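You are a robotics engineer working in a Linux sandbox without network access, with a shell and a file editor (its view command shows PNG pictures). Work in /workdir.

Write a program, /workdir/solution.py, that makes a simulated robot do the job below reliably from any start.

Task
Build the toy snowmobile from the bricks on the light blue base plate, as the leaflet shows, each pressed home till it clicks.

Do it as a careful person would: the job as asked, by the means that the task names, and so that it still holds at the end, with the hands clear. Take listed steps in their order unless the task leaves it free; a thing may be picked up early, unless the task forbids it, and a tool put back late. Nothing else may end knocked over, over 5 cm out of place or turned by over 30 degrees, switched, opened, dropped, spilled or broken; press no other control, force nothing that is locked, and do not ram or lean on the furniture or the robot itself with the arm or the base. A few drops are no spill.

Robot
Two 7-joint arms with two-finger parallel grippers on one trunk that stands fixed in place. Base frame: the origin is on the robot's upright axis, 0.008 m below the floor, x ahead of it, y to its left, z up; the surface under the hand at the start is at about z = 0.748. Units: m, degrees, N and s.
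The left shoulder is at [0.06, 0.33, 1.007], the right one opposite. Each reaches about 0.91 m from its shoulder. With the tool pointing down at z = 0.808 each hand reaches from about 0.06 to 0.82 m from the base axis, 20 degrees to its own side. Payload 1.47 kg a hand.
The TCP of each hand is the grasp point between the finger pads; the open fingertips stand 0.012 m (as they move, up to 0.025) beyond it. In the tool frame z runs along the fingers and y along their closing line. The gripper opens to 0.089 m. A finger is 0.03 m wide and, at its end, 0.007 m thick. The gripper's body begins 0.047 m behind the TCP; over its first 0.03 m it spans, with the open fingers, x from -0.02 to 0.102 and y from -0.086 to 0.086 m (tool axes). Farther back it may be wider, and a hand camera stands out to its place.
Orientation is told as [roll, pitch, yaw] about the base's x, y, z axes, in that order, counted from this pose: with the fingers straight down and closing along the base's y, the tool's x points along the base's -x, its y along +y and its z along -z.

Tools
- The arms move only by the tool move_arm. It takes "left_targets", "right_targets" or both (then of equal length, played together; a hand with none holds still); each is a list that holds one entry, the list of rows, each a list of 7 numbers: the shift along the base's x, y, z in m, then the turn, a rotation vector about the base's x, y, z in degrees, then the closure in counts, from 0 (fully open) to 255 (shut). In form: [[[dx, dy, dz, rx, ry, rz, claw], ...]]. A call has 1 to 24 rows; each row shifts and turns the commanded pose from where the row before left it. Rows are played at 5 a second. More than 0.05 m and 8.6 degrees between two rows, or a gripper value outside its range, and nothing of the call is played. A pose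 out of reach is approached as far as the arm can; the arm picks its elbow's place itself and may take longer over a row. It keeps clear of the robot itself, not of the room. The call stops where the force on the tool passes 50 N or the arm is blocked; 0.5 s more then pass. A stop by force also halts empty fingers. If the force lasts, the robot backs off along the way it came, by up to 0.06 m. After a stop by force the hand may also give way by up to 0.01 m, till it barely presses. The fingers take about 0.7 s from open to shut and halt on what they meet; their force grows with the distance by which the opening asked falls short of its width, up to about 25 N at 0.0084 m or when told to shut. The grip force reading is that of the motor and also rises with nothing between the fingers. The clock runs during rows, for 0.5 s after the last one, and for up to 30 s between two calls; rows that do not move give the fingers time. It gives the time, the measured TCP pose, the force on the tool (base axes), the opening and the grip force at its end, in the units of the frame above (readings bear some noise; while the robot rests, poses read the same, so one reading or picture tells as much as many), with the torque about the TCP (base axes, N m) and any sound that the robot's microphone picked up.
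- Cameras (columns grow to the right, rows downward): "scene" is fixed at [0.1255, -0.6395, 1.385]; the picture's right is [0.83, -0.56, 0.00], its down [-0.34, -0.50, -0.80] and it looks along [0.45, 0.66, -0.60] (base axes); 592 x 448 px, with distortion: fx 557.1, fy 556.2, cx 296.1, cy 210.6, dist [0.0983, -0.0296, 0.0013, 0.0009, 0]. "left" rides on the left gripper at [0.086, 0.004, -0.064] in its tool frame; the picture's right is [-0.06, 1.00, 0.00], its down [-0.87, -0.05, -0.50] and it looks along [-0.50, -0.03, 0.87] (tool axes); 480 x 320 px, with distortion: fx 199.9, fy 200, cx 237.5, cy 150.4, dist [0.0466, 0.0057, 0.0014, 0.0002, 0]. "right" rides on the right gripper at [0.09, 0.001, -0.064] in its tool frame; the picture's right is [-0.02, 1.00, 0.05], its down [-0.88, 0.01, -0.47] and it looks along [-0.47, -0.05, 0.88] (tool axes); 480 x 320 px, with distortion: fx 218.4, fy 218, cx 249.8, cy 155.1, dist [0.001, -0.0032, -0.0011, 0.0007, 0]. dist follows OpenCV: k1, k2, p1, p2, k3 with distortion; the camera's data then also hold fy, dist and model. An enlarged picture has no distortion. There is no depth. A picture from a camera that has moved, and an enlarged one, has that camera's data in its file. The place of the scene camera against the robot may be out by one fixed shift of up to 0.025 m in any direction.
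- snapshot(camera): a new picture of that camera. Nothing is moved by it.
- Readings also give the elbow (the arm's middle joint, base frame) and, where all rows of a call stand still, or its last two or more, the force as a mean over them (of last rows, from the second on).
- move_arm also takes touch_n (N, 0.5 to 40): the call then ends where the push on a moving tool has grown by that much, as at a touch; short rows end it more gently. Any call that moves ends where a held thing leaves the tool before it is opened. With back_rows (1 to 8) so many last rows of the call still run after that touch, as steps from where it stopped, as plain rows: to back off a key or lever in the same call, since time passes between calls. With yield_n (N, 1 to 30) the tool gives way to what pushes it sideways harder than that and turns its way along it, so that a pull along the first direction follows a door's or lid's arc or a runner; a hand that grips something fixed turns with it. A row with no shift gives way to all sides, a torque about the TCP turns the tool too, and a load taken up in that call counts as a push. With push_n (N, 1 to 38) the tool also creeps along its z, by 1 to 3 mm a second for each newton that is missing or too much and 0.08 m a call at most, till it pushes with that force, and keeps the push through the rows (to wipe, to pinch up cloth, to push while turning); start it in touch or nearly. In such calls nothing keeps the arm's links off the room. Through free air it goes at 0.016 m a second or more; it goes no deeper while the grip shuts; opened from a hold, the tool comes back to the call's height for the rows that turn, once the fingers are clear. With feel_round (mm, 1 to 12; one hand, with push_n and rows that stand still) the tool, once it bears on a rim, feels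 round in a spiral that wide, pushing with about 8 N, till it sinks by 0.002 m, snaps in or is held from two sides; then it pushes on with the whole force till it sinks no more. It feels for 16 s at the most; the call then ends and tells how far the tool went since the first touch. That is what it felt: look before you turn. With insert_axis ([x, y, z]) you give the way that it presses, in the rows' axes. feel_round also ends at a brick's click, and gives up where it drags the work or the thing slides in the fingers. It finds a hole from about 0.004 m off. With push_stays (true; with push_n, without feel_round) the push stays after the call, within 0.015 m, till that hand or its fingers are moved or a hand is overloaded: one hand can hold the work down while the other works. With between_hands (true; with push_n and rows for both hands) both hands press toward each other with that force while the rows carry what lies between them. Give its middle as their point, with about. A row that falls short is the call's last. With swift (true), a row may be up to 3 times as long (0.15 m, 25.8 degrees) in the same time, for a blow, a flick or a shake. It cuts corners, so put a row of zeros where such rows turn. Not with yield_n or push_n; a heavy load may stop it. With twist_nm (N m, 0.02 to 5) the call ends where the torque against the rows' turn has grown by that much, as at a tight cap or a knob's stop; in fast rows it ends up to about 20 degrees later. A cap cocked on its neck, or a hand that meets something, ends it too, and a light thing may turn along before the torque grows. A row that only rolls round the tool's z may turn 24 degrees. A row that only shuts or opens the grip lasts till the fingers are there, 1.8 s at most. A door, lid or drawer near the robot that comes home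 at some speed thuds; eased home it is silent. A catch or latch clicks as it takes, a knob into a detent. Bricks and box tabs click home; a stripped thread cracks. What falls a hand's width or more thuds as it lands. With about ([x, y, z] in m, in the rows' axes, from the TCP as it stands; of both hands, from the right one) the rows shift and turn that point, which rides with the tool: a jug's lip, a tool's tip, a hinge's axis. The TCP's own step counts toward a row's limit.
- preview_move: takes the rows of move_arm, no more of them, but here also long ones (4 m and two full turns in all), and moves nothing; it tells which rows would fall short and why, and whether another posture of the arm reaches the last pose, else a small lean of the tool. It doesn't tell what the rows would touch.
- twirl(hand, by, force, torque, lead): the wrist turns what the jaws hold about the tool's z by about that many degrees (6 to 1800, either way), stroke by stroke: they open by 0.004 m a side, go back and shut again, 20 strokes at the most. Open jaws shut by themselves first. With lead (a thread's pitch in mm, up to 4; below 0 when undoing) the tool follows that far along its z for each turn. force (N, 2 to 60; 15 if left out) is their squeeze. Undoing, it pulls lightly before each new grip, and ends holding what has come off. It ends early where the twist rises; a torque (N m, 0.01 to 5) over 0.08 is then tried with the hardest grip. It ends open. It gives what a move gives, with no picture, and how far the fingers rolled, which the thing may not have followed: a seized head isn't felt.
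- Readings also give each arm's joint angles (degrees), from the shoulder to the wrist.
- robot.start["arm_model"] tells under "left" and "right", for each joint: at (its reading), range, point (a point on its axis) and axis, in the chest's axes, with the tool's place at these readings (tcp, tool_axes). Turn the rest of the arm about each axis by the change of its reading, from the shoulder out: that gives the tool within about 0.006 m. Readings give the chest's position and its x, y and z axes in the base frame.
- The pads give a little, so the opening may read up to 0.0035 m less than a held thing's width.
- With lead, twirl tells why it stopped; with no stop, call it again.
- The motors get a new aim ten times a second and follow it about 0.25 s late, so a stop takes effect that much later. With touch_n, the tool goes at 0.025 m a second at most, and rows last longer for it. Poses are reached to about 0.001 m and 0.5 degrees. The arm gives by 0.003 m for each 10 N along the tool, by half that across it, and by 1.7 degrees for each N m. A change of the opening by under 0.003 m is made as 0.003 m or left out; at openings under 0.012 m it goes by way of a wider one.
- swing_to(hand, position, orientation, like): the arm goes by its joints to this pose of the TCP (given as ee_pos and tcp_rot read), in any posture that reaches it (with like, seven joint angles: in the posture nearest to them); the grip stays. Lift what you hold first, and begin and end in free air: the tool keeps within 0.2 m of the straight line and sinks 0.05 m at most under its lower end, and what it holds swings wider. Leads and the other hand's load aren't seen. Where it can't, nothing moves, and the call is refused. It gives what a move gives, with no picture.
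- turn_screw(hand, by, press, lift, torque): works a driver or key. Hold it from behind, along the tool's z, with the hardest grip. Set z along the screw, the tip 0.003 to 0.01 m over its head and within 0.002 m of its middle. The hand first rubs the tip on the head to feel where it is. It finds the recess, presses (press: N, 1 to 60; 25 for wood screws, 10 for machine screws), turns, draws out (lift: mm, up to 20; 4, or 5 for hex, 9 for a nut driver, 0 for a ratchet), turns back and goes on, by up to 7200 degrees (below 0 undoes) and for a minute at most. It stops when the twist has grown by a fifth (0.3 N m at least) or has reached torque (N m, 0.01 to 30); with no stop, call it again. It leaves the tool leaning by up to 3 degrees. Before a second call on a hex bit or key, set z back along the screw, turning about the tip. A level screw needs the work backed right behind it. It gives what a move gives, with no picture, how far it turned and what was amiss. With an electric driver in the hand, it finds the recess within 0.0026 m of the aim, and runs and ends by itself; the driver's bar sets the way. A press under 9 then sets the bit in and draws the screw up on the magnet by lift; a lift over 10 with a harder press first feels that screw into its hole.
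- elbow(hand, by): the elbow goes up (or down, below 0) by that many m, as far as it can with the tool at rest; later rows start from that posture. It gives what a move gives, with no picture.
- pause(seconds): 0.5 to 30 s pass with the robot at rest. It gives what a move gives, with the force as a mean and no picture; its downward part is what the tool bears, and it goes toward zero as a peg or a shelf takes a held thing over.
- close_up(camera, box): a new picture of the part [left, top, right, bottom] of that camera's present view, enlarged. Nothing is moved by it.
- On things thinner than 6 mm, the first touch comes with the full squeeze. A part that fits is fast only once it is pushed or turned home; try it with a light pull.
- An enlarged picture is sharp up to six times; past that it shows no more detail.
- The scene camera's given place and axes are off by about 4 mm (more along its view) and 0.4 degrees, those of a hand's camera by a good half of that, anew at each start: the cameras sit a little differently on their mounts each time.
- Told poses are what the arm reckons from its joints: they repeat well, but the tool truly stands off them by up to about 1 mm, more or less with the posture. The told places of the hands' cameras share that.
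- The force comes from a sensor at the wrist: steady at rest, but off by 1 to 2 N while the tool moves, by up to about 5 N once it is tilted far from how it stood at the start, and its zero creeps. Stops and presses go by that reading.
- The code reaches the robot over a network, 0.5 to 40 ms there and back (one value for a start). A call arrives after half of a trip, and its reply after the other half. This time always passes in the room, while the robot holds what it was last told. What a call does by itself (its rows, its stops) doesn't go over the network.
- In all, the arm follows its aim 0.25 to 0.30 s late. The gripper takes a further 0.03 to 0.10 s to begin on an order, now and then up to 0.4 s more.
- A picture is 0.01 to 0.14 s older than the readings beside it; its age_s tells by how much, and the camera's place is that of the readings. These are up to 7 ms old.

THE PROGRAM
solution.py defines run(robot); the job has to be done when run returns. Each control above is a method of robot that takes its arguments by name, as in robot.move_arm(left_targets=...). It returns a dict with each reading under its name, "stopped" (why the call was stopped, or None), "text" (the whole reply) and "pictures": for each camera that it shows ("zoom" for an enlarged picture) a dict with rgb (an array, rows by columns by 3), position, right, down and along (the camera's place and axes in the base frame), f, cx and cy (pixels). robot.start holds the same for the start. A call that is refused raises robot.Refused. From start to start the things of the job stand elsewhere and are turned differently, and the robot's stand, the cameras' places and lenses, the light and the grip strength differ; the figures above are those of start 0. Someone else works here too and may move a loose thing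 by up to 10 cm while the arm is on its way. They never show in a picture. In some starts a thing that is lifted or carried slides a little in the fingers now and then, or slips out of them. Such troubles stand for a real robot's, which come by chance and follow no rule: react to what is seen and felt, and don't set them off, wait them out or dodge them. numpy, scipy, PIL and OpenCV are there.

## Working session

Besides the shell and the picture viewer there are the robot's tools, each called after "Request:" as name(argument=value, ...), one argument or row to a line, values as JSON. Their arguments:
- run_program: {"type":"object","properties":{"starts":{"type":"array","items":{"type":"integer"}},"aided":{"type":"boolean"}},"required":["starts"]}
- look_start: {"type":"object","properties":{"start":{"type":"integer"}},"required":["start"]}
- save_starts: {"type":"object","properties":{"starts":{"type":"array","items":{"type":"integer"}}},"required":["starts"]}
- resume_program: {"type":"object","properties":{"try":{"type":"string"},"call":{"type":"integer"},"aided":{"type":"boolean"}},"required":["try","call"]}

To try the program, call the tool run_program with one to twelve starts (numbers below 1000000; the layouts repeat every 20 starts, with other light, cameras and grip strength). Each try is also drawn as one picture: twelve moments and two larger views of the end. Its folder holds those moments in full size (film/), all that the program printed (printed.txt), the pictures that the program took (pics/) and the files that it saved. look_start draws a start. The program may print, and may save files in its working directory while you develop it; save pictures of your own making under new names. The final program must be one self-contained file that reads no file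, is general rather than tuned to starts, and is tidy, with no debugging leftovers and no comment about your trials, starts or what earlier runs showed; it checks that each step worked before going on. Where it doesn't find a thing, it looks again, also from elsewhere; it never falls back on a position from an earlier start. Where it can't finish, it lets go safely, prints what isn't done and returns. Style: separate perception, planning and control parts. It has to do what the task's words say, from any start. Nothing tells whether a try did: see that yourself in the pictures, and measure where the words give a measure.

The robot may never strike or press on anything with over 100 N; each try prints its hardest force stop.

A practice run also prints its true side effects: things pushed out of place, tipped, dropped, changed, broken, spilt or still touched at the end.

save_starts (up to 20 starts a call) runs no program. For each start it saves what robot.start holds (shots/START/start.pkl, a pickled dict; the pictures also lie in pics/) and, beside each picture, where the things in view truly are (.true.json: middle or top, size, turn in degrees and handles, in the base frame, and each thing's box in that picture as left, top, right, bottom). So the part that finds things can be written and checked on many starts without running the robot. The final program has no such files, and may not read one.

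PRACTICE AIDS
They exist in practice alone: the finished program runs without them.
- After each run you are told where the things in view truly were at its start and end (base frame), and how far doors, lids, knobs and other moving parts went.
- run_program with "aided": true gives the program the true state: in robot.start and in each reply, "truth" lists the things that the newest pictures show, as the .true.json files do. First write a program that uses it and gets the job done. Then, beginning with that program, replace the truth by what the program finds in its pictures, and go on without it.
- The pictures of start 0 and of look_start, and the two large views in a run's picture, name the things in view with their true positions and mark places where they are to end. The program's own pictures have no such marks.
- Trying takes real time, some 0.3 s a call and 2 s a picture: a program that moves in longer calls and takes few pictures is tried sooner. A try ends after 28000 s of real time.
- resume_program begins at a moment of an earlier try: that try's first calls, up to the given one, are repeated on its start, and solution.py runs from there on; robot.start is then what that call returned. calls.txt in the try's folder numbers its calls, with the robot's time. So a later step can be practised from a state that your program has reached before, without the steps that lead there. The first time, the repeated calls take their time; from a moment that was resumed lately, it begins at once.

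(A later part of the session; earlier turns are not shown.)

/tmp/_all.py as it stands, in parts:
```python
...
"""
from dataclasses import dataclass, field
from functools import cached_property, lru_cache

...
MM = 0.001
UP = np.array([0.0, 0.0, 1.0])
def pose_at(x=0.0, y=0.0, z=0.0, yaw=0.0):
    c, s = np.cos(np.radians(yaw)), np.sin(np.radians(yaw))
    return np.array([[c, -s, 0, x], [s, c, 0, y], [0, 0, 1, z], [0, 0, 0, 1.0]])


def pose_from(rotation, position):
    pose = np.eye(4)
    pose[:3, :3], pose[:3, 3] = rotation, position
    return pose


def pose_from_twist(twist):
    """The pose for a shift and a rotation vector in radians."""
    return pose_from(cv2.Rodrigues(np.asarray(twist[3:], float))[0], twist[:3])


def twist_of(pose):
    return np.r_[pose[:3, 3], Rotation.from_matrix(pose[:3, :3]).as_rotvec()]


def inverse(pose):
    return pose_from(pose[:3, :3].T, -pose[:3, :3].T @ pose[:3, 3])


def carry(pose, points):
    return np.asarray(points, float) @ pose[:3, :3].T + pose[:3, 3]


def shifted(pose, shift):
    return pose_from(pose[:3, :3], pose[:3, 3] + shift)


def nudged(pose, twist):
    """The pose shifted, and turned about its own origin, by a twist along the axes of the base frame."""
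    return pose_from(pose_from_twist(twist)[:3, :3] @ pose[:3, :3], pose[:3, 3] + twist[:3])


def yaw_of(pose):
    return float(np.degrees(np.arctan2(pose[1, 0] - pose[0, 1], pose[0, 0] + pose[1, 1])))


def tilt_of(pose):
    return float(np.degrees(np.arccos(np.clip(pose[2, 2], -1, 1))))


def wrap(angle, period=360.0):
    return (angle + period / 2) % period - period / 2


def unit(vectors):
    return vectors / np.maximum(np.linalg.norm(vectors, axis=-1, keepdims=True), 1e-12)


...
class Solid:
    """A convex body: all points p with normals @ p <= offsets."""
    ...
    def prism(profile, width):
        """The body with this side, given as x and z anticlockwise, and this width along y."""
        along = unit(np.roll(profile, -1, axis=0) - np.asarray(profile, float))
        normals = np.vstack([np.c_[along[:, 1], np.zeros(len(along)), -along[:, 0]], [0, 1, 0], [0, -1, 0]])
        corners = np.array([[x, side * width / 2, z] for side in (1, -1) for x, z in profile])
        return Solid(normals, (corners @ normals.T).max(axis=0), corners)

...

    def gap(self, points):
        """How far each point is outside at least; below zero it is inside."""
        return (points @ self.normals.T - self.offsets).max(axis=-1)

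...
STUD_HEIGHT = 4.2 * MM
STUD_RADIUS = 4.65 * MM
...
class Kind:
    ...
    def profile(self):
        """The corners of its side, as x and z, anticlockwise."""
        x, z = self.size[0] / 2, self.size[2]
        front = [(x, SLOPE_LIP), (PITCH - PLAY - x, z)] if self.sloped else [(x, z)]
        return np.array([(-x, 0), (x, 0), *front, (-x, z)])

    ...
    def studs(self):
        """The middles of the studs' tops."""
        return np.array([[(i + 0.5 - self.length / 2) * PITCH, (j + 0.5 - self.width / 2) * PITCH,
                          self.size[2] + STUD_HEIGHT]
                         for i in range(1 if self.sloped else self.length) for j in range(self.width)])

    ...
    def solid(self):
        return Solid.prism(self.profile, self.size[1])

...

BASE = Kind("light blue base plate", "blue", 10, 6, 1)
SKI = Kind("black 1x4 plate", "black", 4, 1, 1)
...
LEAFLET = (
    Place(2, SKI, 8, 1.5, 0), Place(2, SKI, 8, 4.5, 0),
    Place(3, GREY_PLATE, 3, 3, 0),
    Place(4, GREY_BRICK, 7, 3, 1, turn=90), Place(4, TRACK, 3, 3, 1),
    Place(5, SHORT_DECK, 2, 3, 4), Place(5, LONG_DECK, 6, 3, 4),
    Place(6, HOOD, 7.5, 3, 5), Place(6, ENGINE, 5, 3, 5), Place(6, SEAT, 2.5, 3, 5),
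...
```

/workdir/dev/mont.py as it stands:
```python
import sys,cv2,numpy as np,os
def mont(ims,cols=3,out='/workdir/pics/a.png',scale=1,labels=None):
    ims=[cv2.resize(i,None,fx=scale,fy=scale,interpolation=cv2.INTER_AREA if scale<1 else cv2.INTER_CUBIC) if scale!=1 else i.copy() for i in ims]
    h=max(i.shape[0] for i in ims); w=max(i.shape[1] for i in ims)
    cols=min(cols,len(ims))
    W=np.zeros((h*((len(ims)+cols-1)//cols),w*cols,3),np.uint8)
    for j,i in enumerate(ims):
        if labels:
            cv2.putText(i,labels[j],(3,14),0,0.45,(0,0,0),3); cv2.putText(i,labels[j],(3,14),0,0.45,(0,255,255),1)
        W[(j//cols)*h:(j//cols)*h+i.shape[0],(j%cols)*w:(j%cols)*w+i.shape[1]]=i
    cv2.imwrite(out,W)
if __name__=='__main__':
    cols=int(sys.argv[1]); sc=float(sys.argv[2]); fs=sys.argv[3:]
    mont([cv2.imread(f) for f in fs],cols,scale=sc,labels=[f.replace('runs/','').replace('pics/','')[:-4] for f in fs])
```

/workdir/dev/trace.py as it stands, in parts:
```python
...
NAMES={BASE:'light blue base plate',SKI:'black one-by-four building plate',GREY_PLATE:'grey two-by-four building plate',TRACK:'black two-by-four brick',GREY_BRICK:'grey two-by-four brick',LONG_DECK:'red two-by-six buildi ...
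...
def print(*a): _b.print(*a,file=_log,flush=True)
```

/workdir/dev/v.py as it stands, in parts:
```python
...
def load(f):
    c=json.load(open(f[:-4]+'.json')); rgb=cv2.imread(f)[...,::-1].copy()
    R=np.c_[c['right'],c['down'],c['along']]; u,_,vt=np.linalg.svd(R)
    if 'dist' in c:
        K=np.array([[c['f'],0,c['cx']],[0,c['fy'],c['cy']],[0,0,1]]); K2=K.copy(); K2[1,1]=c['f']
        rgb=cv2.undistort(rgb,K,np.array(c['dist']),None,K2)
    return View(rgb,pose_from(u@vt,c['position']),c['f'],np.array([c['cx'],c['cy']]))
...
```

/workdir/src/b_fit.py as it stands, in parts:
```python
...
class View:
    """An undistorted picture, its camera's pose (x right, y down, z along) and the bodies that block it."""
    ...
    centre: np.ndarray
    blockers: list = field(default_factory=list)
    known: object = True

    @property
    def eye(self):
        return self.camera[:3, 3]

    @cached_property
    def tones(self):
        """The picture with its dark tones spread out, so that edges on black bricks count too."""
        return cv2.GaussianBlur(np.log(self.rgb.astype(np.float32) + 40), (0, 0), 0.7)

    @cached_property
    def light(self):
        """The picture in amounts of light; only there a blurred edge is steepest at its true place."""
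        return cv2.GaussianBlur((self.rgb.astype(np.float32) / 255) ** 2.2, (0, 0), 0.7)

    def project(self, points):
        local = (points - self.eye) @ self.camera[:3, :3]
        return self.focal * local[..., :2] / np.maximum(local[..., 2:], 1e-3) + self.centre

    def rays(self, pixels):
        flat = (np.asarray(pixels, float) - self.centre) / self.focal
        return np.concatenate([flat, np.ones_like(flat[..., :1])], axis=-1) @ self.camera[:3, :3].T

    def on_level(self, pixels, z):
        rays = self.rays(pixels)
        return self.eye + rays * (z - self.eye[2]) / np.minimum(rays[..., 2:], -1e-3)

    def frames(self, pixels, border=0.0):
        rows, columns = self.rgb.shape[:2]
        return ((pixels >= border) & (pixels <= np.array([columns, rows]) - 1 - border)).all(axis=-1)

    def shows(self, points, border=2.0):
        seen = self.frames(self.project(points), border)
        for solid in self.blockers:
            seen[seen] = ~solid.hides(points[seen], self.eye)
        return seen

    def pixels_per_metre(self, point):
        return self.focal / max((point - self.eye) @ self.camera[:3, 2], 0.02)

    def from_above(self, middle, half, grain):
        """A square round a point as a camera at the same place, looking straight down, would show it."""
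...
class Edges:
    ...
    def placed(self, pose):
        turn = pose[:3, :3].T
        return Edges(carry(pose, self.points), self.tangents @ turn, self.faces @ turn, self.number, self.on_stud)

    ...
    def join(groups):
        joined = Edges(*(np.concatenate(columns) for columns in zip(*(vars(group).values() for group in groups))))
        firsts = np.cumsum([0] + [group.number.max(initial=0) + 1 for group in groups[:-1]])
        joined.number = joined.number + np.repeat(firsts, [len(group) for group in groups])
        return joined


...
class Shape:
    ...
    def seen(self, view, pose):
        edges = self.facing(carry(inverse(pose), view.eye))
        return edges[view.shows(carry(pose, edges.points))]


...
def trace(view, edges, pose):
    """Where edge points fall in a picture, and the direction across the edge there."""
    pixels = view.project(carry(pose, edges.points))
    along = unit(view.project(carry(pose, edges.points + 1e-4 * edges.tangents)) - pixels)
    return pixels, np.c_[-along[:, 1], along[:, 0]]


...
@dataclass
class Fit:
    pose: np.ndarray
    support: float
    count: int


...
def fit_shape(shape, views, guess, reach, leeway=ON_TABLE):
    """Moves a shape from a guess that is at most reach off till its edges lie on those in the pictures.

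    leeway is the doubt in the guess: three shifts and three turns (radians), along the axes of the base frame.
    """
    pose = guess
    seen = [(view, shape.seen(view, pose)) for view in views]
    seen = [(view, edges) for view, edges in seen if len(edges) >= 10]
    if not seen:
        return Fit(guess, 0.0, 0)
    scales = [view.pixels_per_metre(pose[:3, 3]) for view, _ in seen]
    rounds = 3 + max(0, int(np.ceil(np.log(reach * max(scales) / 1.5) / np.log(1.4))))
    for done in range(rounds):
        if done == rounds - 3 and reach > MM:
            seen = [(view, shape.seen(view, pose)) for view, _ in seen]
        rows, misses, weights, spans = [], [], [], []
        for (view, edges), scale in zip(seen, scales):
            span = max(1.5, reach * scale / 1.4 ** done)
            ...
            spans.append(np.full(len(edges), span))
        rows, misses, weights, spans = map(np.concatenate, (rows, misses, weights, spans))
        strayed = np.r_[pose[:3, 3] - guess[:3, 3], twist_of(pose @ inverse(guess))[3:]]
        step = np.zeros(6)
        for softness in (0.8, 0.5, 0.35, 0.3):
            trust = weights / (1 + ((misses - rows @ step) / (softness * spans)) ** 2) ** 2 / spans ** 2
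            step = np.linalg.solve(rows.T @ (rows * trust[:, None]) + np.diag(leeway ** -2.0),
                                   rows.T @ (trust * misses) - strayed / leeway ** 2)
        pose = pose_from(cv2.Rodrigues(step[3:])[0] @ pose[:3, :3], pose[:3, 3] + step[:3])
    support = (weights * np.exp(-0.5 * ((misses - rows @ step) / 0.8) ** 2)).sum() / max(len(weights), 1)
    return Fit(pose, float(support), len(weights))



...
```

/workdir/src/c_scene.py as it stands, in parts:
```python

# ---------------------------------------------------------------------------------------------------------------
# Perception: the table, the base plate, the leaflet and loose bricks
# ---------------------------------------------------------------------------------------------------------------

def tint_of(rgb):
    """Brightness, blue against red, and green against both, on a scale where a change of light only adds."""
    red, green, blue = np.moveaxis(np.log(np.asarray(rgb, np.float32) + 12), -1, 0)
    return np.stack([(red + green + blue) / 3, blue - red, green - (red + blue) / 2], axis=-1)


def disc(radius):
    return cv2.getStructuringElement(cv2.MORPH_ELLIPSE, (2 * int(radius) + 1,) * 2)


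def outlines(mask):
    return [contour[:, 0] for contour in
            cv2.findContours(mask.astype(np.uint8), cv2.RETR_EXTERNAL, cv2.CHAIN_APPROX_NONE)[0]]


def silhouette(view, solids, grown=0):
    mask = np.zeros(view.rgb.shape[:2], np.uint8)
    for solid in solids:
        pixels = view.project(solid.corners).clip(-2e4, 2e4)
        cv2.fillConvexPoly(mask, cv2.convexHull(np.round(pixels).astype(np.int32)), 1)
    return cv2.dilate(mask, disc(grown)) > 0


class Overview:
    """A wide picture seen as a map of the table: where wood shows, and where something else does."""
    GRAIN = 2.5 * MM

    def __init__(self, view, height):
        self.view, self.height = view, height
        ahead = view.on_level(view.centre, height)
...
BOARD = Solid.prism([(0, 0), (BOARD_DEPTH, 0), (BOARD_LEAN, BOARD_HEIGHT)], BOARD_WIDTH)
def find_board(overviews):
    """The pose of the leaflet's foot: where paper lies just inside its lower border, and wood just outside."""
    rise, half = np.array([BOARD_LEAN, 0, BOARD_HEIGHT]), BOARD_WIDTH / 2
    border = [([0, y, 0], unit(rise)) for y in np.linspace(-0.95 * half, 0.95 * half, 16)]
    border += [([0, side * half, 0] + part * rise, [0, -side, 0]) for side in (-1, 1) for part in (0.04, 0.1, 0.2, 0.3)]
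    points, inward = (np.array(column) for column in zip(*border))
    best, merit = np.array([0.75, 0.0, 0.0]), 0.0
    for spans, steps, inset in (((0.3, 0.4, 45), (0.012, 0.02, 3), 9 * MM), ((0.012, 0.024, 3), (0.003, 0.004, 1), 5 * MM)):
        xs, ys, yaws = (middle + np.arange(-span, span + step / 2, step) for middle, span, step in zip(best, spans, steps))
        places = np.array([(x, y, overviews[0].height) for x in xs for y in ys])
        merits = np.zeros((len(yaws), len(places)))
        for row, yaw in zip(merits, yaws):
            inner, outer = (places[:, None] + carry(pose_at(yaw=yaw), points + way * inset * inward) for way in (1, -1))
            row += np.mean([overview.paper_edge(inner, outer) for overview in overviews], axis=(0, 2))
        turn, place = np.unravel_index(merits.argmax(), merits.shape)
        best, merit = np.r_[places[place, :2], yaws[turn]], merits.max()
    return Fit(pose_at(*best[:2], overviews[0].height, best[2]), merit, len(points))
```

```bash
cd /workdir && python3 - <<'EOF'
s=open('src/a_geometry.py').read()
s=s.replace('''def yaw_of(pose):''','''def leaning(angle):
    """A turn about y; a hand that leans by more than zero lifts its camera."""
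    return pose_from_twist([0, 0, 0, 0, np.radians(angle), 0])


def apart(first, second):
    """The distance and the angle between two poses."""
    return (float(np.linalg.norm(first[:3, 3] - second[:3, 3])),
            float(np.degrees(np.linalg.norm(twist_of(first @ inverse(second))[3:]))))


def yaw_of(pose):''')
s=s.replace('''    def gap(self, points):''','''    def grown(self, margin):
        return Solid(self.normals, self.offsets + margin, self.corners)

    def skin(self, spacing):
        """Points all over the box that bounds the body."""
        low, high = self.corners.min(axis=0), self.corners.max(axis=0)
        lines = [np.linspace(a, b, int(np.ceil((b - a) / spacing)) + 1) for a, b in zip(low, high)]
        points = np.stack(np.meshgrid(*lines), axis=-1).reshape(-1, 3)
        return points[(np.isclose(points, low) | np.isclose(points, high)).any(axis=1)]

    def gap(self, points):''')
old=s[s.index("    @cached_property\n    def hull"):s.index("BASE = Kind")]
s=s.replace(old,'''    @cached_property
    def hull(self):
        """Its body together with the room that its studs take."""
        (back, _, top), (front, _, _) = self.studs[0], self.studs[-1]
        return Solid.prism([*self.profile[:3], (front + STUD_RADIUS, top), (back - STUD_RADIUS, top), self.profile[-1]],
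                           self.size[1])

    @cached_property
    def middle(self):
        """About where its weight acts."""
        return np.array([-0.1 * self.size[0] * self.sloped, 0, self.size[2] / 2 + 1.7 * MM])

    def resting(self, turn):
        """The pose in which it is turned like this and just touches the level zero, its middle over the origin."""
        x, y, _ = turn @ self.middle
        return pose_from(turn, [-x, -y, -(self.hull.corners @ turn[2]).min()])

    @cached_property
    def rests(self):
        """The different ways in which it can lie on a table, upright first."""
        downs = [-UP, self.hull.normals[2] if self.sloped else UP, [0, 1, 0]]
        downs += [[-1, 0, 0]] * (self.period > 90 and self.layers > 1)
        return [self.resting(Rotation.align_vectors([-UP], [down])[0].as_matrix()) for down in downs]


''')
s+='''

# ---------------------------------------------------------------------------------------------------------------
# The hand. Its frame is at the TCP, with z up and the camera toward -x when it points down; it closes along y.
# ---------------------------------------------------------------------------------------------------------------

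WIDEST = 88.7 * MM
FINGER_WIDTH = 30 * MM


def tip_depth(opening):
    """How far the fingertips stand beyond the TCP; they swing on links as they close."""
    openings, depths = [0, 16, 26, 37, 47, 61, 75, 89], [24.1, 24.9, 24.8, 24.2, 23.0, 20.5, 16.9, 12.0]
    return np.interp(opening / MM, openings, depths) * MM


def finger_solids(opening):
    tip, solids = -tip_depth(opening), []
    for half, thick, low, high in MM * np.array([(15, 7, 0, 12), (15, 13, 12, 38), (13, 25, 36, 55), (8, 45, 50, 70)]):
        finger = Solid.box([-half, opening / 2, tip + low], [half, opening / 2 + thick, tip + high])
        solids += [finger, finger.placed(pose_at(yaw=180))]
    return solids


@lru_cache(maxsize=None)
def hand_points(opening, eye):
    """Points on the fingers, the palm, the wrist and the housing of the camera at eye."""
    boxes = MM * np.array([[(-27, -58, 45), (27, 58, 100)], [(-45, -53, 100), (37, 53, 155)],
                           [(30, -20, 82), (57, 20, 120)], [(-40, -40, 155), (40, 40, 300)]])
    camera = Solid.box(np.add(eye, MM * np.array([-22, -15, -7])), np.add(eye, MM * np.array([13, 15, 32])))
    return np.vstack([solid.skin(8 * MM) for solid in finger_solids(opening)] + [camera.skin(12 * MM)]
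                     + [Solid.box(*box).skin(25 * MM) for box in boxes])
'''
open('src/a_geometry.py','w').write(s)

s=open('src/b_fit.py').read()
s=s.replace('''    support: float
    count: int
''','''    support: float = 0.0
    outline: float = 0.0
    count: int = 0
''').replace("class Fit:\n",'class Fit:\n    """A pose, the share of all edge points and of those off the studs that pictures bear out, and their number."""\n')
s=s.replace("return Fit(guess, 0.0, 0)","return Fit(guess)")
s=s.replace("        pose = pose_from(cv2.Rodrigues(step[3:])[0] @ pose[:3, :3], pose[:3, 3] + step[:3])\n","        pose = nudged(pose, step)\n")
s=s[:s.index("    support = (weights * np.exp")]+'''    support = weights * np.exp(-0.5 * ((misses - rows @ step) / 0.8) ** 2)
    outline = ~np.concatenate([edges.on_stud for _, edges in seen])
    return Fit(pose, support.sum() / max(len(support), 1), support @ outline / max(outline.sum(), 1), len(support))


def search_shapes(view, guesses, reach, grain=0.8 * MM):
    """Slides each guess, a shape with a pose, up to reach sideways; gives for each where its edges match best."""
    points = np.vstack([carry(pose, shape.edges.points[::5]) for shape, pose in guesses])
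    middle = np.r_[(points.min(axis=0) + points.max(axis=0))[:2] / 2, np.median(points[:, 2])]
    radius = np.abs(view.on_level(view.project(points), middle[2]) - middle).max()
    plan = view.from_above(middle, min(radius, 0.11) + reach + 3 * MM, grain)
    slack, found = int(reach / grain), []
    side = len(plan.rgb) - 2 * slack
    for shape, pose in guesses:
        pixels, across = trace(plan, shape.seen(plan, pose), pose)
        cells = np.round(pixels).astype(int) - slack
        inside = ((cells >= 0) & (cells < side)).all(axis=1)
        (columns, rows), (dx, dy) = cells[inside].T, across[inside].T
        template = np.zeros((side, side, 2), np.float32)
        np.add.at(template, (rows, columns), np.c_[dx * dx - dy * dy, 2 * dx * dy] / max(len(rows), 30))
        _, score, _, (column, row) = cv2.minMaxLoc(cv2.matchTemplate(plan.grain_field, template, cv2.TM_CCORR))
        found.append(Fit(shifted(pose, np.array([column - slack, slack - row, 0]) * grain), score, count=len(rows)))
    return found
'''
open('src/b_fit.py','w').write(s)
s=open('src/c_scene.py').read()
s=s.replace("best[2]), merit, len(points))","best[2]), merit)")
open('src/c_scene.py','w').write(s)
EOF
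cat > src/g_plan.py <<'EOF'


# ---------------------------------------------------------------------------------------------------------------
# Planning: what is where, what an arm can reach, and how to take and put a brick
# ---------------------------------------------------------------------------------------------------------------

@dataclass(eq=False)
class Brick:
    kind: Kind
    pose: np.ndarray

    @property
    def hull(self):
        return self.kind.hull.placed(self.pose)

    @property
    def middle(self):
        return carry(self.pose, self.kind.middle)


@dataclass
class World:
    """The table's height and rim, the poses of the base plate and the leaflet, and what is built and what is not."""
    table: float = None
    rim: np.ndarray = None
    plate: np.ndarray = None
    board: np.ndarray = None
    built: list = field(default_factory=list)
    loose: list = field(default_factory=list)
    clutter: list = field(default_factory=list)

    def model(self):
        return [Brick(BASE, self.plate)] + [Brick(place.kind, self.plate @ place.pose) for place in self.built]

    def solids(self, without=None):
        bricks = [brick.hull for brick in self.model() + self.loose if brick is not without]
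        return bricks + self.clutter + [BOARD.placed(self.board).grown(7 * MM)]

    def missing(self):
        """The kinds that are still needed, but of which no loose brick is known."""
        needed = Counter(place.kind for place in LEAFLET if place not in self.built)
        return list(needed - Counter(brick.kind for brick in self.loose))

    def free_spots(self, radius, without=None):
        """Points on the table that have this much room round them."""
        spots = np.array([(x, y, self.table) for x in np.arange(0.3, 0.72, 0.02) for y in np.arange(-0.42, 0.43, 0.02)
                          if cv2.pointPolygonTest(self.rim, (x, y), True) > radius + 0.01])
        return spots[Obstacles(self.solids(without)).gaps(spots + 3 * MM * UP) > radius]


class Obstacles:
    def __init__(self, solids, floor=-np.inf):
        self.solids, self.floor = solids, floor

    def gaps(self, points):
        return np.min([solid.gap(points) for solid in self.solids], axis=0)

    def admit(self, points, margin):
        """Tells whether all points keep over the floor, and this far from the solids."""
        near = (solid.gap(points[points[:, 2] < solid.corners[:, 2].max() + margin + 0.01]) for solid in self.solids)
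        return points[:, 2].min() > self.floor and all(gaps.min(initial=1) > margin for gaps in near)


@dataclass(eq=False)
class Limb:
    """The build of one arm: its side (1 is left), its shoulder, and its camera in the hand's frame."""
    sense: int
    shoulder: np.ndarray
    lens: View
    WRIST_HEIGHT, WRIST_OFFSET, LENGTH, GIRTH = 0.247, 0.076, 0.643, 0.075

    def wrist(self, hand):
        top = carry(hand, self.WRIST_HEIGHT * UP)
        outward = top - self.shoulder
        return top - self.WRIST_OFFSET * unit(outward - (outward @ hand[:3, 2]) * hand[:3, 2])

    def slack(self, hand):
        """By how much the arm could stretch beyond this pose of the hand."""
        return self.LENGTH - np.linalg.norm(self.wrist(hand) - self.shoulder)

    def easy_yaw(self, hand):
        """The hand's yaw at this place when the wrist is midway between its stops."""
        return np.degrees(np.arctan2(*(hand[:3, 3] - self.shoulder)[1::-1])) + 180 * self.sense

    def strain(self, hand):
        """How awkward a pose is: across the robot's middle, near the wrist's stop, or nearly out of reach."""
        wound = abs(wrap(yaw_of(hand) - self.easy_yaw(hand)))
        return 3 * max(0, -self.sense * hand[1, 3]) + max(0, wound - 165) / 15 + 20 * max(0, 0.025 - self.slack(hand))

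    def points(self, opening):
        return hand_points(round(opening, 3), tuple(self.lens.eye.round(3)))

    def fits(self, hand, opening, obstacles, margin=MM):
        return (self.slack(hand) > 0 and self.sense * hand[1, 3] > -0.24
                and self.wrist(hand)[2] > obstacles.floor + self.GIRTH
                and obstacles.admit(carry(hand, self.points(opening)), margin))

    def way(self, start, yaw, goals, stride):
        """Poses along straight lines through the goals; yaw is that at the start, counted past full turns."""
        poses = []
        for goal in goals:
            easy, direct = self.easy_yaw(goal), yaw + wrap(yaw_of(goal) - yaw)
            shift = goal[:3, 3] - start[:3, 3]
            slight = abs(direct - yaw) < 10 and np.linalg.norm(shift[:2]) < 0.05
            last = direct if slight or abs(direct - easy) < 180 else easy + wrap(direct - easy)
            first_lean, last_lean = (twist_of(pose_at(yaw=-yaw_of(pose)) @ pose)[3:] for pose in (start, goal))
            turn = abs(last - yaw) + np.degrees(np.linalg.norm(last_lean - first_lean))
            count = int(max(np.linalg.norm(shift) / stride, turn / 8)) + 1
            poses += [pose_at(*(start[:3, 3] + part * shift), yaw + part * (last - yaw))
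                      @ pose_from_twist(np.r_[0, 0, 0, first_lean + part * (last_lean - first_lean)])
                      for part in np.arange(1, count + 1) / count]
            start, yaw = goal, last
        return poses

    def route(self, start, yaw, goal, points, obstacles):
        """Waypoints that take these points of the hand and its load over everything, and not higher than that."""
        detours = [(lift, pull) for lift in np.arange(0, 0.3, 0.015) for pull in (0, 0.06, 0.14)]
        for lift, pull in sorted(detours, key=lambda detour: detour[0] + 0.3 * detour[1]):
            level = max(start[2, 3], goal[2, 3]) + lift
            first, last = (shifted(pose, (level - pose[2, 3]) * UP) for pose in (start, goal))
            inward = [shifted(pose, pull * unit((self.shoulder - pose[:3, 3]) * [1, 1, 0])) for pose in (first, last)]
            goals = [first, *inward * (pull > 0), last]
            if all(obstacles.admit(carry(pose, points), 12 * MM) for pose in self.way(first, yaw, goals, 0.015)):
                return [*goals, goal]
        return None

    def viewpoints(self, corners, height, obstacles):
        """Poses of the open hand, at this height over some points, from which its camera has all of them in view."""
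        middle = corners.mean(axis=0)
        inward = unit((self.shoulder - middle) * [1, 1, 0])
        for yaw in range(0, 360, 15):
            for pull in np.arange(0, 0.3, 0.02):
                hand = pose_at(*(middle + pull * inward + height * UP), yaw)
                if (self.slack(hand) > 0.01 and self.lens.frames(self.lens.project(carry(inverse(hand), corners))).all()
                        and self.fits(hand, WIDEST, obstacles, 15 * MM)):
                    yield hand
                    break


@dataclass
class Grasp:
    """A brick's pose in the hand, its width between the pads, and how wide they open to go round it."""
    hold: np.ndarray
    width: float
    opening: float
    shallow: bool
    cost: float

    @property
    def square(self):
        """Tells whether the brick is held upright and by its middle, as it has to be for pressing it on."""
        return tilt_of(self.hold) < 5 and abs(self.hold[0, 3]) < 11 * MM


@dataclass
class Move:
    """An arm takes a brick in this grasp and brings it to a goal, which is its seat or else a spot on the table."""
    limb: Limb
    brick: Brick
    grasp: Grasp
    goal: np.ndarray
    final: bool


def grasps_of(brick, leans):
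    """All ways to pinch two opposite sides of a brick, with the hand leaning along them; the surest first."""
    kind, up, grasps = brick.kind, brick.pose[2, :3], []
    for axis, way in product(range(3), (1, -1)):
        across, width = way * np.eye(3)[axis], np.ptp(kind.hull.corners[:, axis])
        if abs(across @ up) > 0.55 or width > WIDEST - 10 * MM:
            continue
        along = unit(np.cross(across, up))
        centre = np.where(np.arange(3) == axis, kind.hull.corners[:, axis].min() + width / 2, kind.middle)
        frame = pose_from(np.c_[along, across, np.cross(along, across)], centre)
        body, hull = (carry(inverse(frame), solid.corners) for solid in (kind.solid, kind.hull))
        by_lip = kind.sloped and axis == 0
        shallow = np.ptp(body[:, 2]) < 12 * MM or (by_lip and up[2] > 0.9)
        lowest = max(hull[:, 2].min() + (1.7 if shallow else 3.5) * MM, body[:, 2].max() - 26 * MM)
        heights = np.arange(lowest, max(body[:, 2].max() - 7 * MM, lowest + MM), 4.5 * MM)
        slides = [slide for slide in MM * np.array([0, -8, 8, -20, 20, -36, 36])
                  if abs(slide) < np.ptp(body[:, 0]) / 2 - 3 * MM]
        for lean, slide, height, room in product(leans, slides, heights, (8 * MM, 3.5 * MM)):
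            corner = np.sign(lean) * FINGER_WIDTH / 2
            hand = frame @ pose_at(slide + 0.3 * corner, 0, height) @ leaning(lean) @ pose_at(-corner, 0, tip_depth(width))
            cost = (abs(lean) / 15 + abs(slide) / (10 * MM) + (height - lowest) / (6 * MM) + 0.7 * (room < 5 * MM)
                    + 1.2 * (width > kind.size[1] + MM) + 2 * by_lip + 2 * (axis == 2))
            grasps.append(Grasp(inverse(hand), width, width + 2 * room, shallow, cost))
    return sorted(grasps, key=lambda grasp: grasp.cost)


class Planner:
    RELEASE = 8 * MM

    def __init__(self, world, limbs):
        self.world, self.limbs = world, limbs

    def obstacles(self, without=None):
        return Obstacles(self.world.solids(without), self.world.table)

    def takes(self, brick, leans, wanted=lambda grasp: True):
        """The arms and grasps with which a brick can be taken where it lies, the best first."""
        obstacles = self.obstacles(brick)
        options = [(limb, grasp, brick.pose @ inverse(grasp.hold))
                   for grasp in grasps_of(brick, leans) if wanted(grasp) for limb in self.limbs]
        options.sort(key=lambda option: option[1].cost + option[0].strain(option[2]))
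        return ((limb, grasp) for limb, grasp, hand in options if limb.fits(hand, grasp.opening, obstacles))

    def seatings(self, limb, grasp, place, obstacles):
        """The poses, alike by the brick's symmetry, in which an arm can set it on its studs in this grasp."""
        seats = [self.world.plate @ place.pose @ pose_at(yaw=turn) for turn in range(0, 360, place.kind.period)]
        return [seat for seat in seats if limb.fits(shifted(seat @ inverse(grasp.hold), STUD_HEIGHT * UP),
                                                    grasp.width + self.RELEASE, obstacles, 0.5 * MM)]

    def straight_home(self, brick, place):
        """The best move that takes a brick to its seat without setting it down in between."""
        obstacles, options = self.obstacles(brick), []
        for limb, grasp in self.takes(brick, [0], lambda grasp: grasp.square):
            start = brick.pose @ inverse(grasp.hold)
            if options and grasp.cost + limb.strain(start) > min(cost for cost, _ in options):
                break
            for seat in self.seatings(limb, grasp, place, obstacles):
                end = seat @ inverse(grasp.hold)
                turn = abs(wrap(yaw_of(end) - limb.easy_yaw(end)) - wrap(yaw_of(start) - limb.easy_yaw(start)))
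                crosswise = abs(end[:3, 1] @ (self.world.plate @ place.pose)[:3, 0])
                options.append((grasp.cost + limb.strain(start) + limb.strain(end) + turn / 900 + 0.3 * crosswise,
                                Move(limb, brick, grasp, seat, True)))
        return min(options, key=lambda option: option[0])[1] if options else None

    def lay_down(self, limb, brick, grasp, turn, useful=lambda pose: True):
        """A move that lays a brick, turned like this but for its yaw, on a free spot where it is of use."""
        obstacles, rest = self.obstacles(brick), brick.kind.resting(turn)
        start = brick.pose @ inverse(grasp.hold)
        spots = self.world.free_spots(brick.kind.size[0] / 2 + 35 * MM, brick)
        goals = [pose_at(*spot, yaw) @ rest for spot in spots for yaw in range(0, 360, 30)]

        def cost(goal):
            hand = goal @ inverse(grasp.hold)
            way = np.linalg.norm(goal[:3, 3] - brick.middle) + np.linalg.norm(goal[:3, 3] - self.world.plate[:3, 3])
            turning = abs(wrap(yaw_of(hand) - limb.easy_yaw(hand)) - wrap(yaw_of(start) - limb.easy_yaw(start)))
            return 4 * way + 2 * limb.strain(hand) + turning / 900

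        for goal in sorted(goals, key=cost)[:1500]:
            if limb.fits(goal @ inverse(grasp.hold), grasp.width + 2 * self.RELEASE, obstacles, 12 * MM) and useful(goal):
                return Move(limb, brick, grasp, goal, False)
        return None

    def relay(self, brick, place):
        """A move to a spot from which the brick can go straight home."""
        def useful(pose):
            laid = Brick(brick.kind, pose)
            later = Planner(replace(self.world, loose=[laid if b is brick else b for b in self.world.loose]), placers)
            if all(limb.slack(pose_at(*pose[:3, 3])) < 0.03 for limb in placers):
                return False
            move = later.straight_home(laid, place)
            return move is not None and move.grasp.cost + move.limb.strain(pose @ inverse(move.grasp.hold)) < 0.5

        placers = [limb for limb in self.limbs if self.can_seat(limb, place)]
        upright = pose_at(yaw=yaw_of(brick.pose))[:3, :3]
        moves = (self.lay_down(limb, brick, grasp, upright, useful)
                 for limb, grasp in islice(self.takes(brick, [0, -12, 12, -22, 22, -32, 32, 45]), 4))
        return next(filter(None, moves), None)

    def can_seat(self, limb, place, spare=0.0):
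        """Tells whether an arm gets to a seat with this much to spare, both in reach and beside the leaflet."""
        board = Obstacles([BOARD.placed(self.world.board).grown(7 * MM + spare)])
        hands = [self.world.plate @ place.pose @ pose_at(z=0.03, yaw=turn) for turn in (0, 180)]
        return any(limb.slack(shifted(hand, 0.03 * UP)) > spare and limb.fits(hand, 40 * MM, board) for hand in hands)
EOF
sed -i 's/^from dataclasses import dataclass, field$/from collections import Counter\nfrom dataclasses import dataclass, field, replace/; s/^from functools import cached_property, lru_cache$/&\nfrom itertools import islice, product/' src/a_geometry.py
cat > src/m_control.py <<'EOF'


# ---------------------------------------------------------------------------------------------------------------
# Control: one arm with its gripper and its camera
# ---------------------------------------------------------------------------------------------------------------

class Trouble(Exception):
    """A step did not work out."""


def camera_pose(shot):
    left, _, right = np.linalg.svd(np.c_[shot["right"], shot["down"], shot["along"]])
    return pose_from(left @ right, shot["position"])


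class Arm:
    """Keeps the commanded pose (aim), its yaw counted past full turns, and the newest readings of one arm."""
    JOINT_STIFFNESS = np.array([1140, 1140, 760, 760, 760, 610, 610])
    WRIST_GIVE = 0.33 * MM

    def __init__(self, robot, side):
        self.robot, self.side, self.reading = robot, side, robot.start
        self.aim, self.claw, self.clicked = self.pose, 0, False
        shot = robot.start["pictures"][side]
        self.mount, self.correction = inverse(self.pose) @ camera_pose(shot), np.eye(4)
        self.limb = Limb(1 if side == "left" else -1,
                         np.add(robot.start["chest position"], robot.start["arm_model"][side]["point"][0]),
                         View(shot["rgb"], self.mount, shot["f"], np.array([shot["cx"], shot["cy"]])))
        about = self.limb.easy_yaw(self.aim) + self.limb.sense * self.joints[-1]
        self.yaw = about + wrap(yaw_of(self.aim) - about)

    @property
    def pose(self):
        turn = Rotation.from_euler("xyz", self.reading[f"{self.side}_tcp_rot"], degrees=True)
        return pose_from(turn.as_matrix(), self.reading[f"{self.side}_ee_pos"])

    @property
    def joints(self):
        return self.reading[f"{self.side}_joint angles"]

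    @property
    def opening(self):
        return self.reading[f"{self.side}_grip_width"]

    def play(self, poses, **options):
        """Plays poses as rows, in the tenths of a millimetre that the robot keeps; tells whether all of them ran."""
        rows, aims = [], [self.aim]
        for pose in poses:
            shift = np.round(pose[:3, 3] - aims[-1][:3, 3], 4)
            turn = np.round(np.degrees(twist_of(pose @ inverse(aims[-1]))[3:]), 1)
            rows.append([*map(float, shift), *map(float, turn), self.claw])
            aims.append(nudged(aims[-1], np.r_[shift, np.radians(turn)]))
        yaws = np.unwrap([self.yaw, *map(yaw_of, aims[1:])], period=360)
        self.reading = self.robot.move_arm(**{f"{self.side}_targets": [rows]}, **options)
        self.clicked |= "click" in str(self.reading.get("heard"))
        stopped, here, reached = self.reading["stopped"], self.pose, len(poses)
        if stopped:
            reached = np.argmin([np.dot(apart(aim, here), (1, MM)) for aim in aims])
        self.aim = aims[reached]
        if stopped and "row's line" in stopped:
            line = unit(aims[-1][:3, 3] - aims[0][:3, 3])
            self.aim = shifted(self.aim, line * (line @ (here - self.aim)[:3, 3]))
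        elif stopped:
            self.aim = here
        self.yaw = yaws[reached] + wrap(yaw_of(self.aim) - yaws[reached])
        return not stopped

    def go(self, *goals, opening=None, stride=0.035, rest=2, **options):
        """Moves along straight lines through the goals and comes to rest; tells whether nothing stopped it."""
        if opening is not None:
            self.claw = int(np.clip(round(255 * (1 - opening / WIDEST)), 0, 255))
        poses = self.limb.way(self.aim, self.yaw, goals, stride)
        poses += poses[-1:] * rest
        return all(self.play(poses[first:first + 24], **options) for first in range(0, len(poses), 24))

    def feel(self, goal, force=2.5, stride=MM):
        """Moves slowly along a straight line; tells whether it ended at a touch."""
        return not self.go(goal, stride=stride, rest=0, touch_n=force)

    def grip(self, opening):
        for _ in range(3):
            if self.go(self.aim, opening=opening, rest=0):
                return

    def rise(self, height):
        goal = shifted(self.aim, height * UP)
        return any(self.go(goal, stride=0.015) for _ in range(3))

    def give(self):
        """The shift and turn by which the hand yields to one newton from below, in its present posture."""
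        model, link, joints = self.robot.start["arm_model"][self.side], np.eye(4), []
        for axis, point, start, now in zip(model["axis"], model["point"], model["at"], self.joints):
            joints.append((link[:3, :3] @ axis, carry(link, point)))
            turn = pose_from_twist(np.r_[point, np.radians(now - start) * np.array(axis)])
            link = link @ turn @ pose_at(*-np.array(point))
        tool = carry(link, model["tcp"])
        jacobian = np.array([np.r_[np.cross(axis, tool - point), axis] for axis, point in joints]).T
        return jacobian @ (jacobian[2] / self.JOINT_STIFFNESS) + np.r_[UP * self.WRIST_GIVE, 0, 0, 0]

    def press(self, forces):
        """From a touch, pushes straight down with growing force till one step past a click, and eases off again.

        The aim is set against the way the arm yields, so that the hand does not drag the work sideways.
        Gives whether it clicked, and how far the hand sank.
        """
        touch, level, give = self.aim, self.pose[2, 3], self.give()
        self.clicked, sunk = False, 0.0
        for force in forces:
            last = self.clicked
            if not self.go(nudged(shifted(touch, -sunk * last * UP), -force * give), stride=2 * MM, rest=0):
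                break
            sunk = level - self.pose[2, 3]
            if last or sunk > (5 if self.clicked else 2.5) * MM:
                break
        self.go(shifted(touch, -sunk * UP), stride=5 * MM, rest=0)
        return self.clicked, sunk

    def picture(self, box=None):
        """An undistorted picture of a box of the camera's view, or of all of it."""
        box = (0, 0, *self.limb.lens.rgb.shape[1::-1]) if box is None else box
        shot = self.robot.close_up(camera=self.side, box=[int(round(value)) for value in box])["pictures"]["zoom"]
        hand = camera_pose(shot) @ inverse(self.mount)
        return View(np.ascontiguousarray(shot["rgb"]), hand @ self.correction @ self.mount, shot["f"],
                    np.array([shot["cx"], shot["cy"]]), [solid.placed(hand) for solid in finger_solids(self.opening)])

    def hand_in(self, view):
        """The hand's pose when it took this picture."""
        return view.camera @ inverse(self.correction @ self.mount)

    def look_at(self, points, margin=8 * MM):
        """A picture that is enlarged to show these points and a margin round them."""
        lens, local = self.limb.lens, carry(inverse(self.pose @ self.correction), points)
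        size = np.array(lens.rgb.shape[1::-1], float)
        pixels = lens.project(local).clip(0, size)
        extent = np.ptp(pixels, axis=0) + 2 * margin * lens.pixels_per_metre(local.mean(axis=0))
        half = size / 2 * np.clip((extent / size).max(), 1 / 6, 1)
        middle = np.clip((pixels.min(axis=0) + pixels.max(axis=0)) / 2, half, size - half)
        return self.picture([*(middle - half), *(middle + half)])
EOF
cat > dev/worlds.py <<'EOF'
import pickle,types,time
exec([l for l in open('/workdir/dev/trace.py') if l.startswith('NAMES')][0]); KINDS={v:k for k,v in NAMES.items()}
def truths(i):
    T={}
    for f in glob.glob(f'/workdir/shots/{i%20}/pics/*.true.json'):
        d=json.load(open(f))
        for t in (d if isinstance(d,list) else d['things']): T[(t['name'],tuple(t['centre']))]=t
    return [Brick(KINDS[t['name']],pose_at(*t['centre'][:2],t['foot_top_z'][0],t['yaw'])) for t in T.values() if t['name'] in KINDS]
def world_of(i):
    s=pickle.load(open(f'/workdir/shots/{i}/start.pkl','rb')); B=truths(i); base=[b for b in B if b.kind==BASE][0]
    arms=[Arm(types.SimpleNamespace(start=s),k) for k in ('left','right')]; ovs=[]
    for a in arms:
        v=load(f'/workdir/shots/{i}/pics/000_{a.side}.png'); v.blockers=[x.placed(a.pose) for x in finger_solids(WIDEST)]
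        ovs.append(Overview(v,base.pose[2,3]))
    rim=cv2.convexHull(np.vstack([o.rim for o in ovs]).astype(np.float32))
    return World(base.pose[2,3],rim,base.pose,find_board(ovs).pose,[],[b for b in B if b is not base]),[a.limb for a in arms]
EOF
cat > dev/t_plan.py <<'EOF'
exec(open('/workdir/dev/v.py').read()); exec(open('/workdir/dev/worlds.py').read())
for i in range(20):
    w,limbs=world_of(i); P=Planner(w,limbs); sp=[]
    for t in (0,1):
        w.plate=w.plate@pose_at(yaw=180)
        sp.append(max([s for s in range(-40,41,2) if all(any(P.can_seat(l,p,s*MM) for l in limbs) for p in LEAFLET)],default=-99))
    if sp[0]>sp[1]: w.plate=w.plate@pose_at(yaw=180)
    out=[]; t0=time.time()
    for p in LEAFLET:
        b=[b for b in w.loose if b.kind==p.kind]
        if b:
            b=b[0]; m=P.straight_home(b,p) or P.relay(b,p)
            out.append('NONE:'+p.kind.name if m is None else 'RL'[m.limb.sense>0]+('' if m.final else '>')+(f'{m.grasp.cost:.1f}' if m.grasp.cost else '')); w.loose.remove(b)
        w.built.append(p)
    print(i,sp,' '.join(out),round(time.time()-t0,1))
EOF
python3 dev/t_plan.py
```

```text
0 [40, 40] L R L R R R L L R R R L L 0.1
1 [40, 40] L L R L R R L L L R R L L 0.1
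2 [40, 40] L L R R R>2.0 R L L4.0 L L R L L 0.2
3 [40, 34] L L L L R R R L L L R L R 0.1
4 [40, 22] L L L R L R L L L>1.5 L L L R 0.3
5 [40, 40] L L L L R R R R R L L L R 0.1
6 [40, 40] L L L L L R R R L L R L L 0.1
7 [-2, 2] L> R L L> L R0.8 R0.8 R R L L R R0.8 0.3
8 [40, 40] R L> L> R R R R R R R L>1.5 R L>1.5 1.0
9 [24, 20] L R L L L R L R L L L L R 0.1
10 [40, 40] L R L L R R L L>1.5 R L R L R 0.2
11 [40, 40] R0.8 R R R R R L0.8 R R R L R R 0.1
12 [40, 40] L L L R R R R L R R L R R 0.1
13 [40, 38] L R R R R R R0.8 L0.8 R R R R R 0.1
14 [40, 40] L L L L>0.8 L>0.8 R R R L L L R L 0.3
15 [40, 40] L L L L R R R L R R L L L 0.1
16 [18, 22] L> L> R R R>2.7 R R L>1.5 R R R R R 0.5
17 [40, 40] L L L R L R R R L R R L R 0.1
18 [-99, -99] NONE:black 1x4 plate L0.8 L L0.8 L R L NONE:red 2x3 slope R> L L L>3.5 L 4.4
19 [40, 40] L L L R L R R R L R L R L 0.1
```

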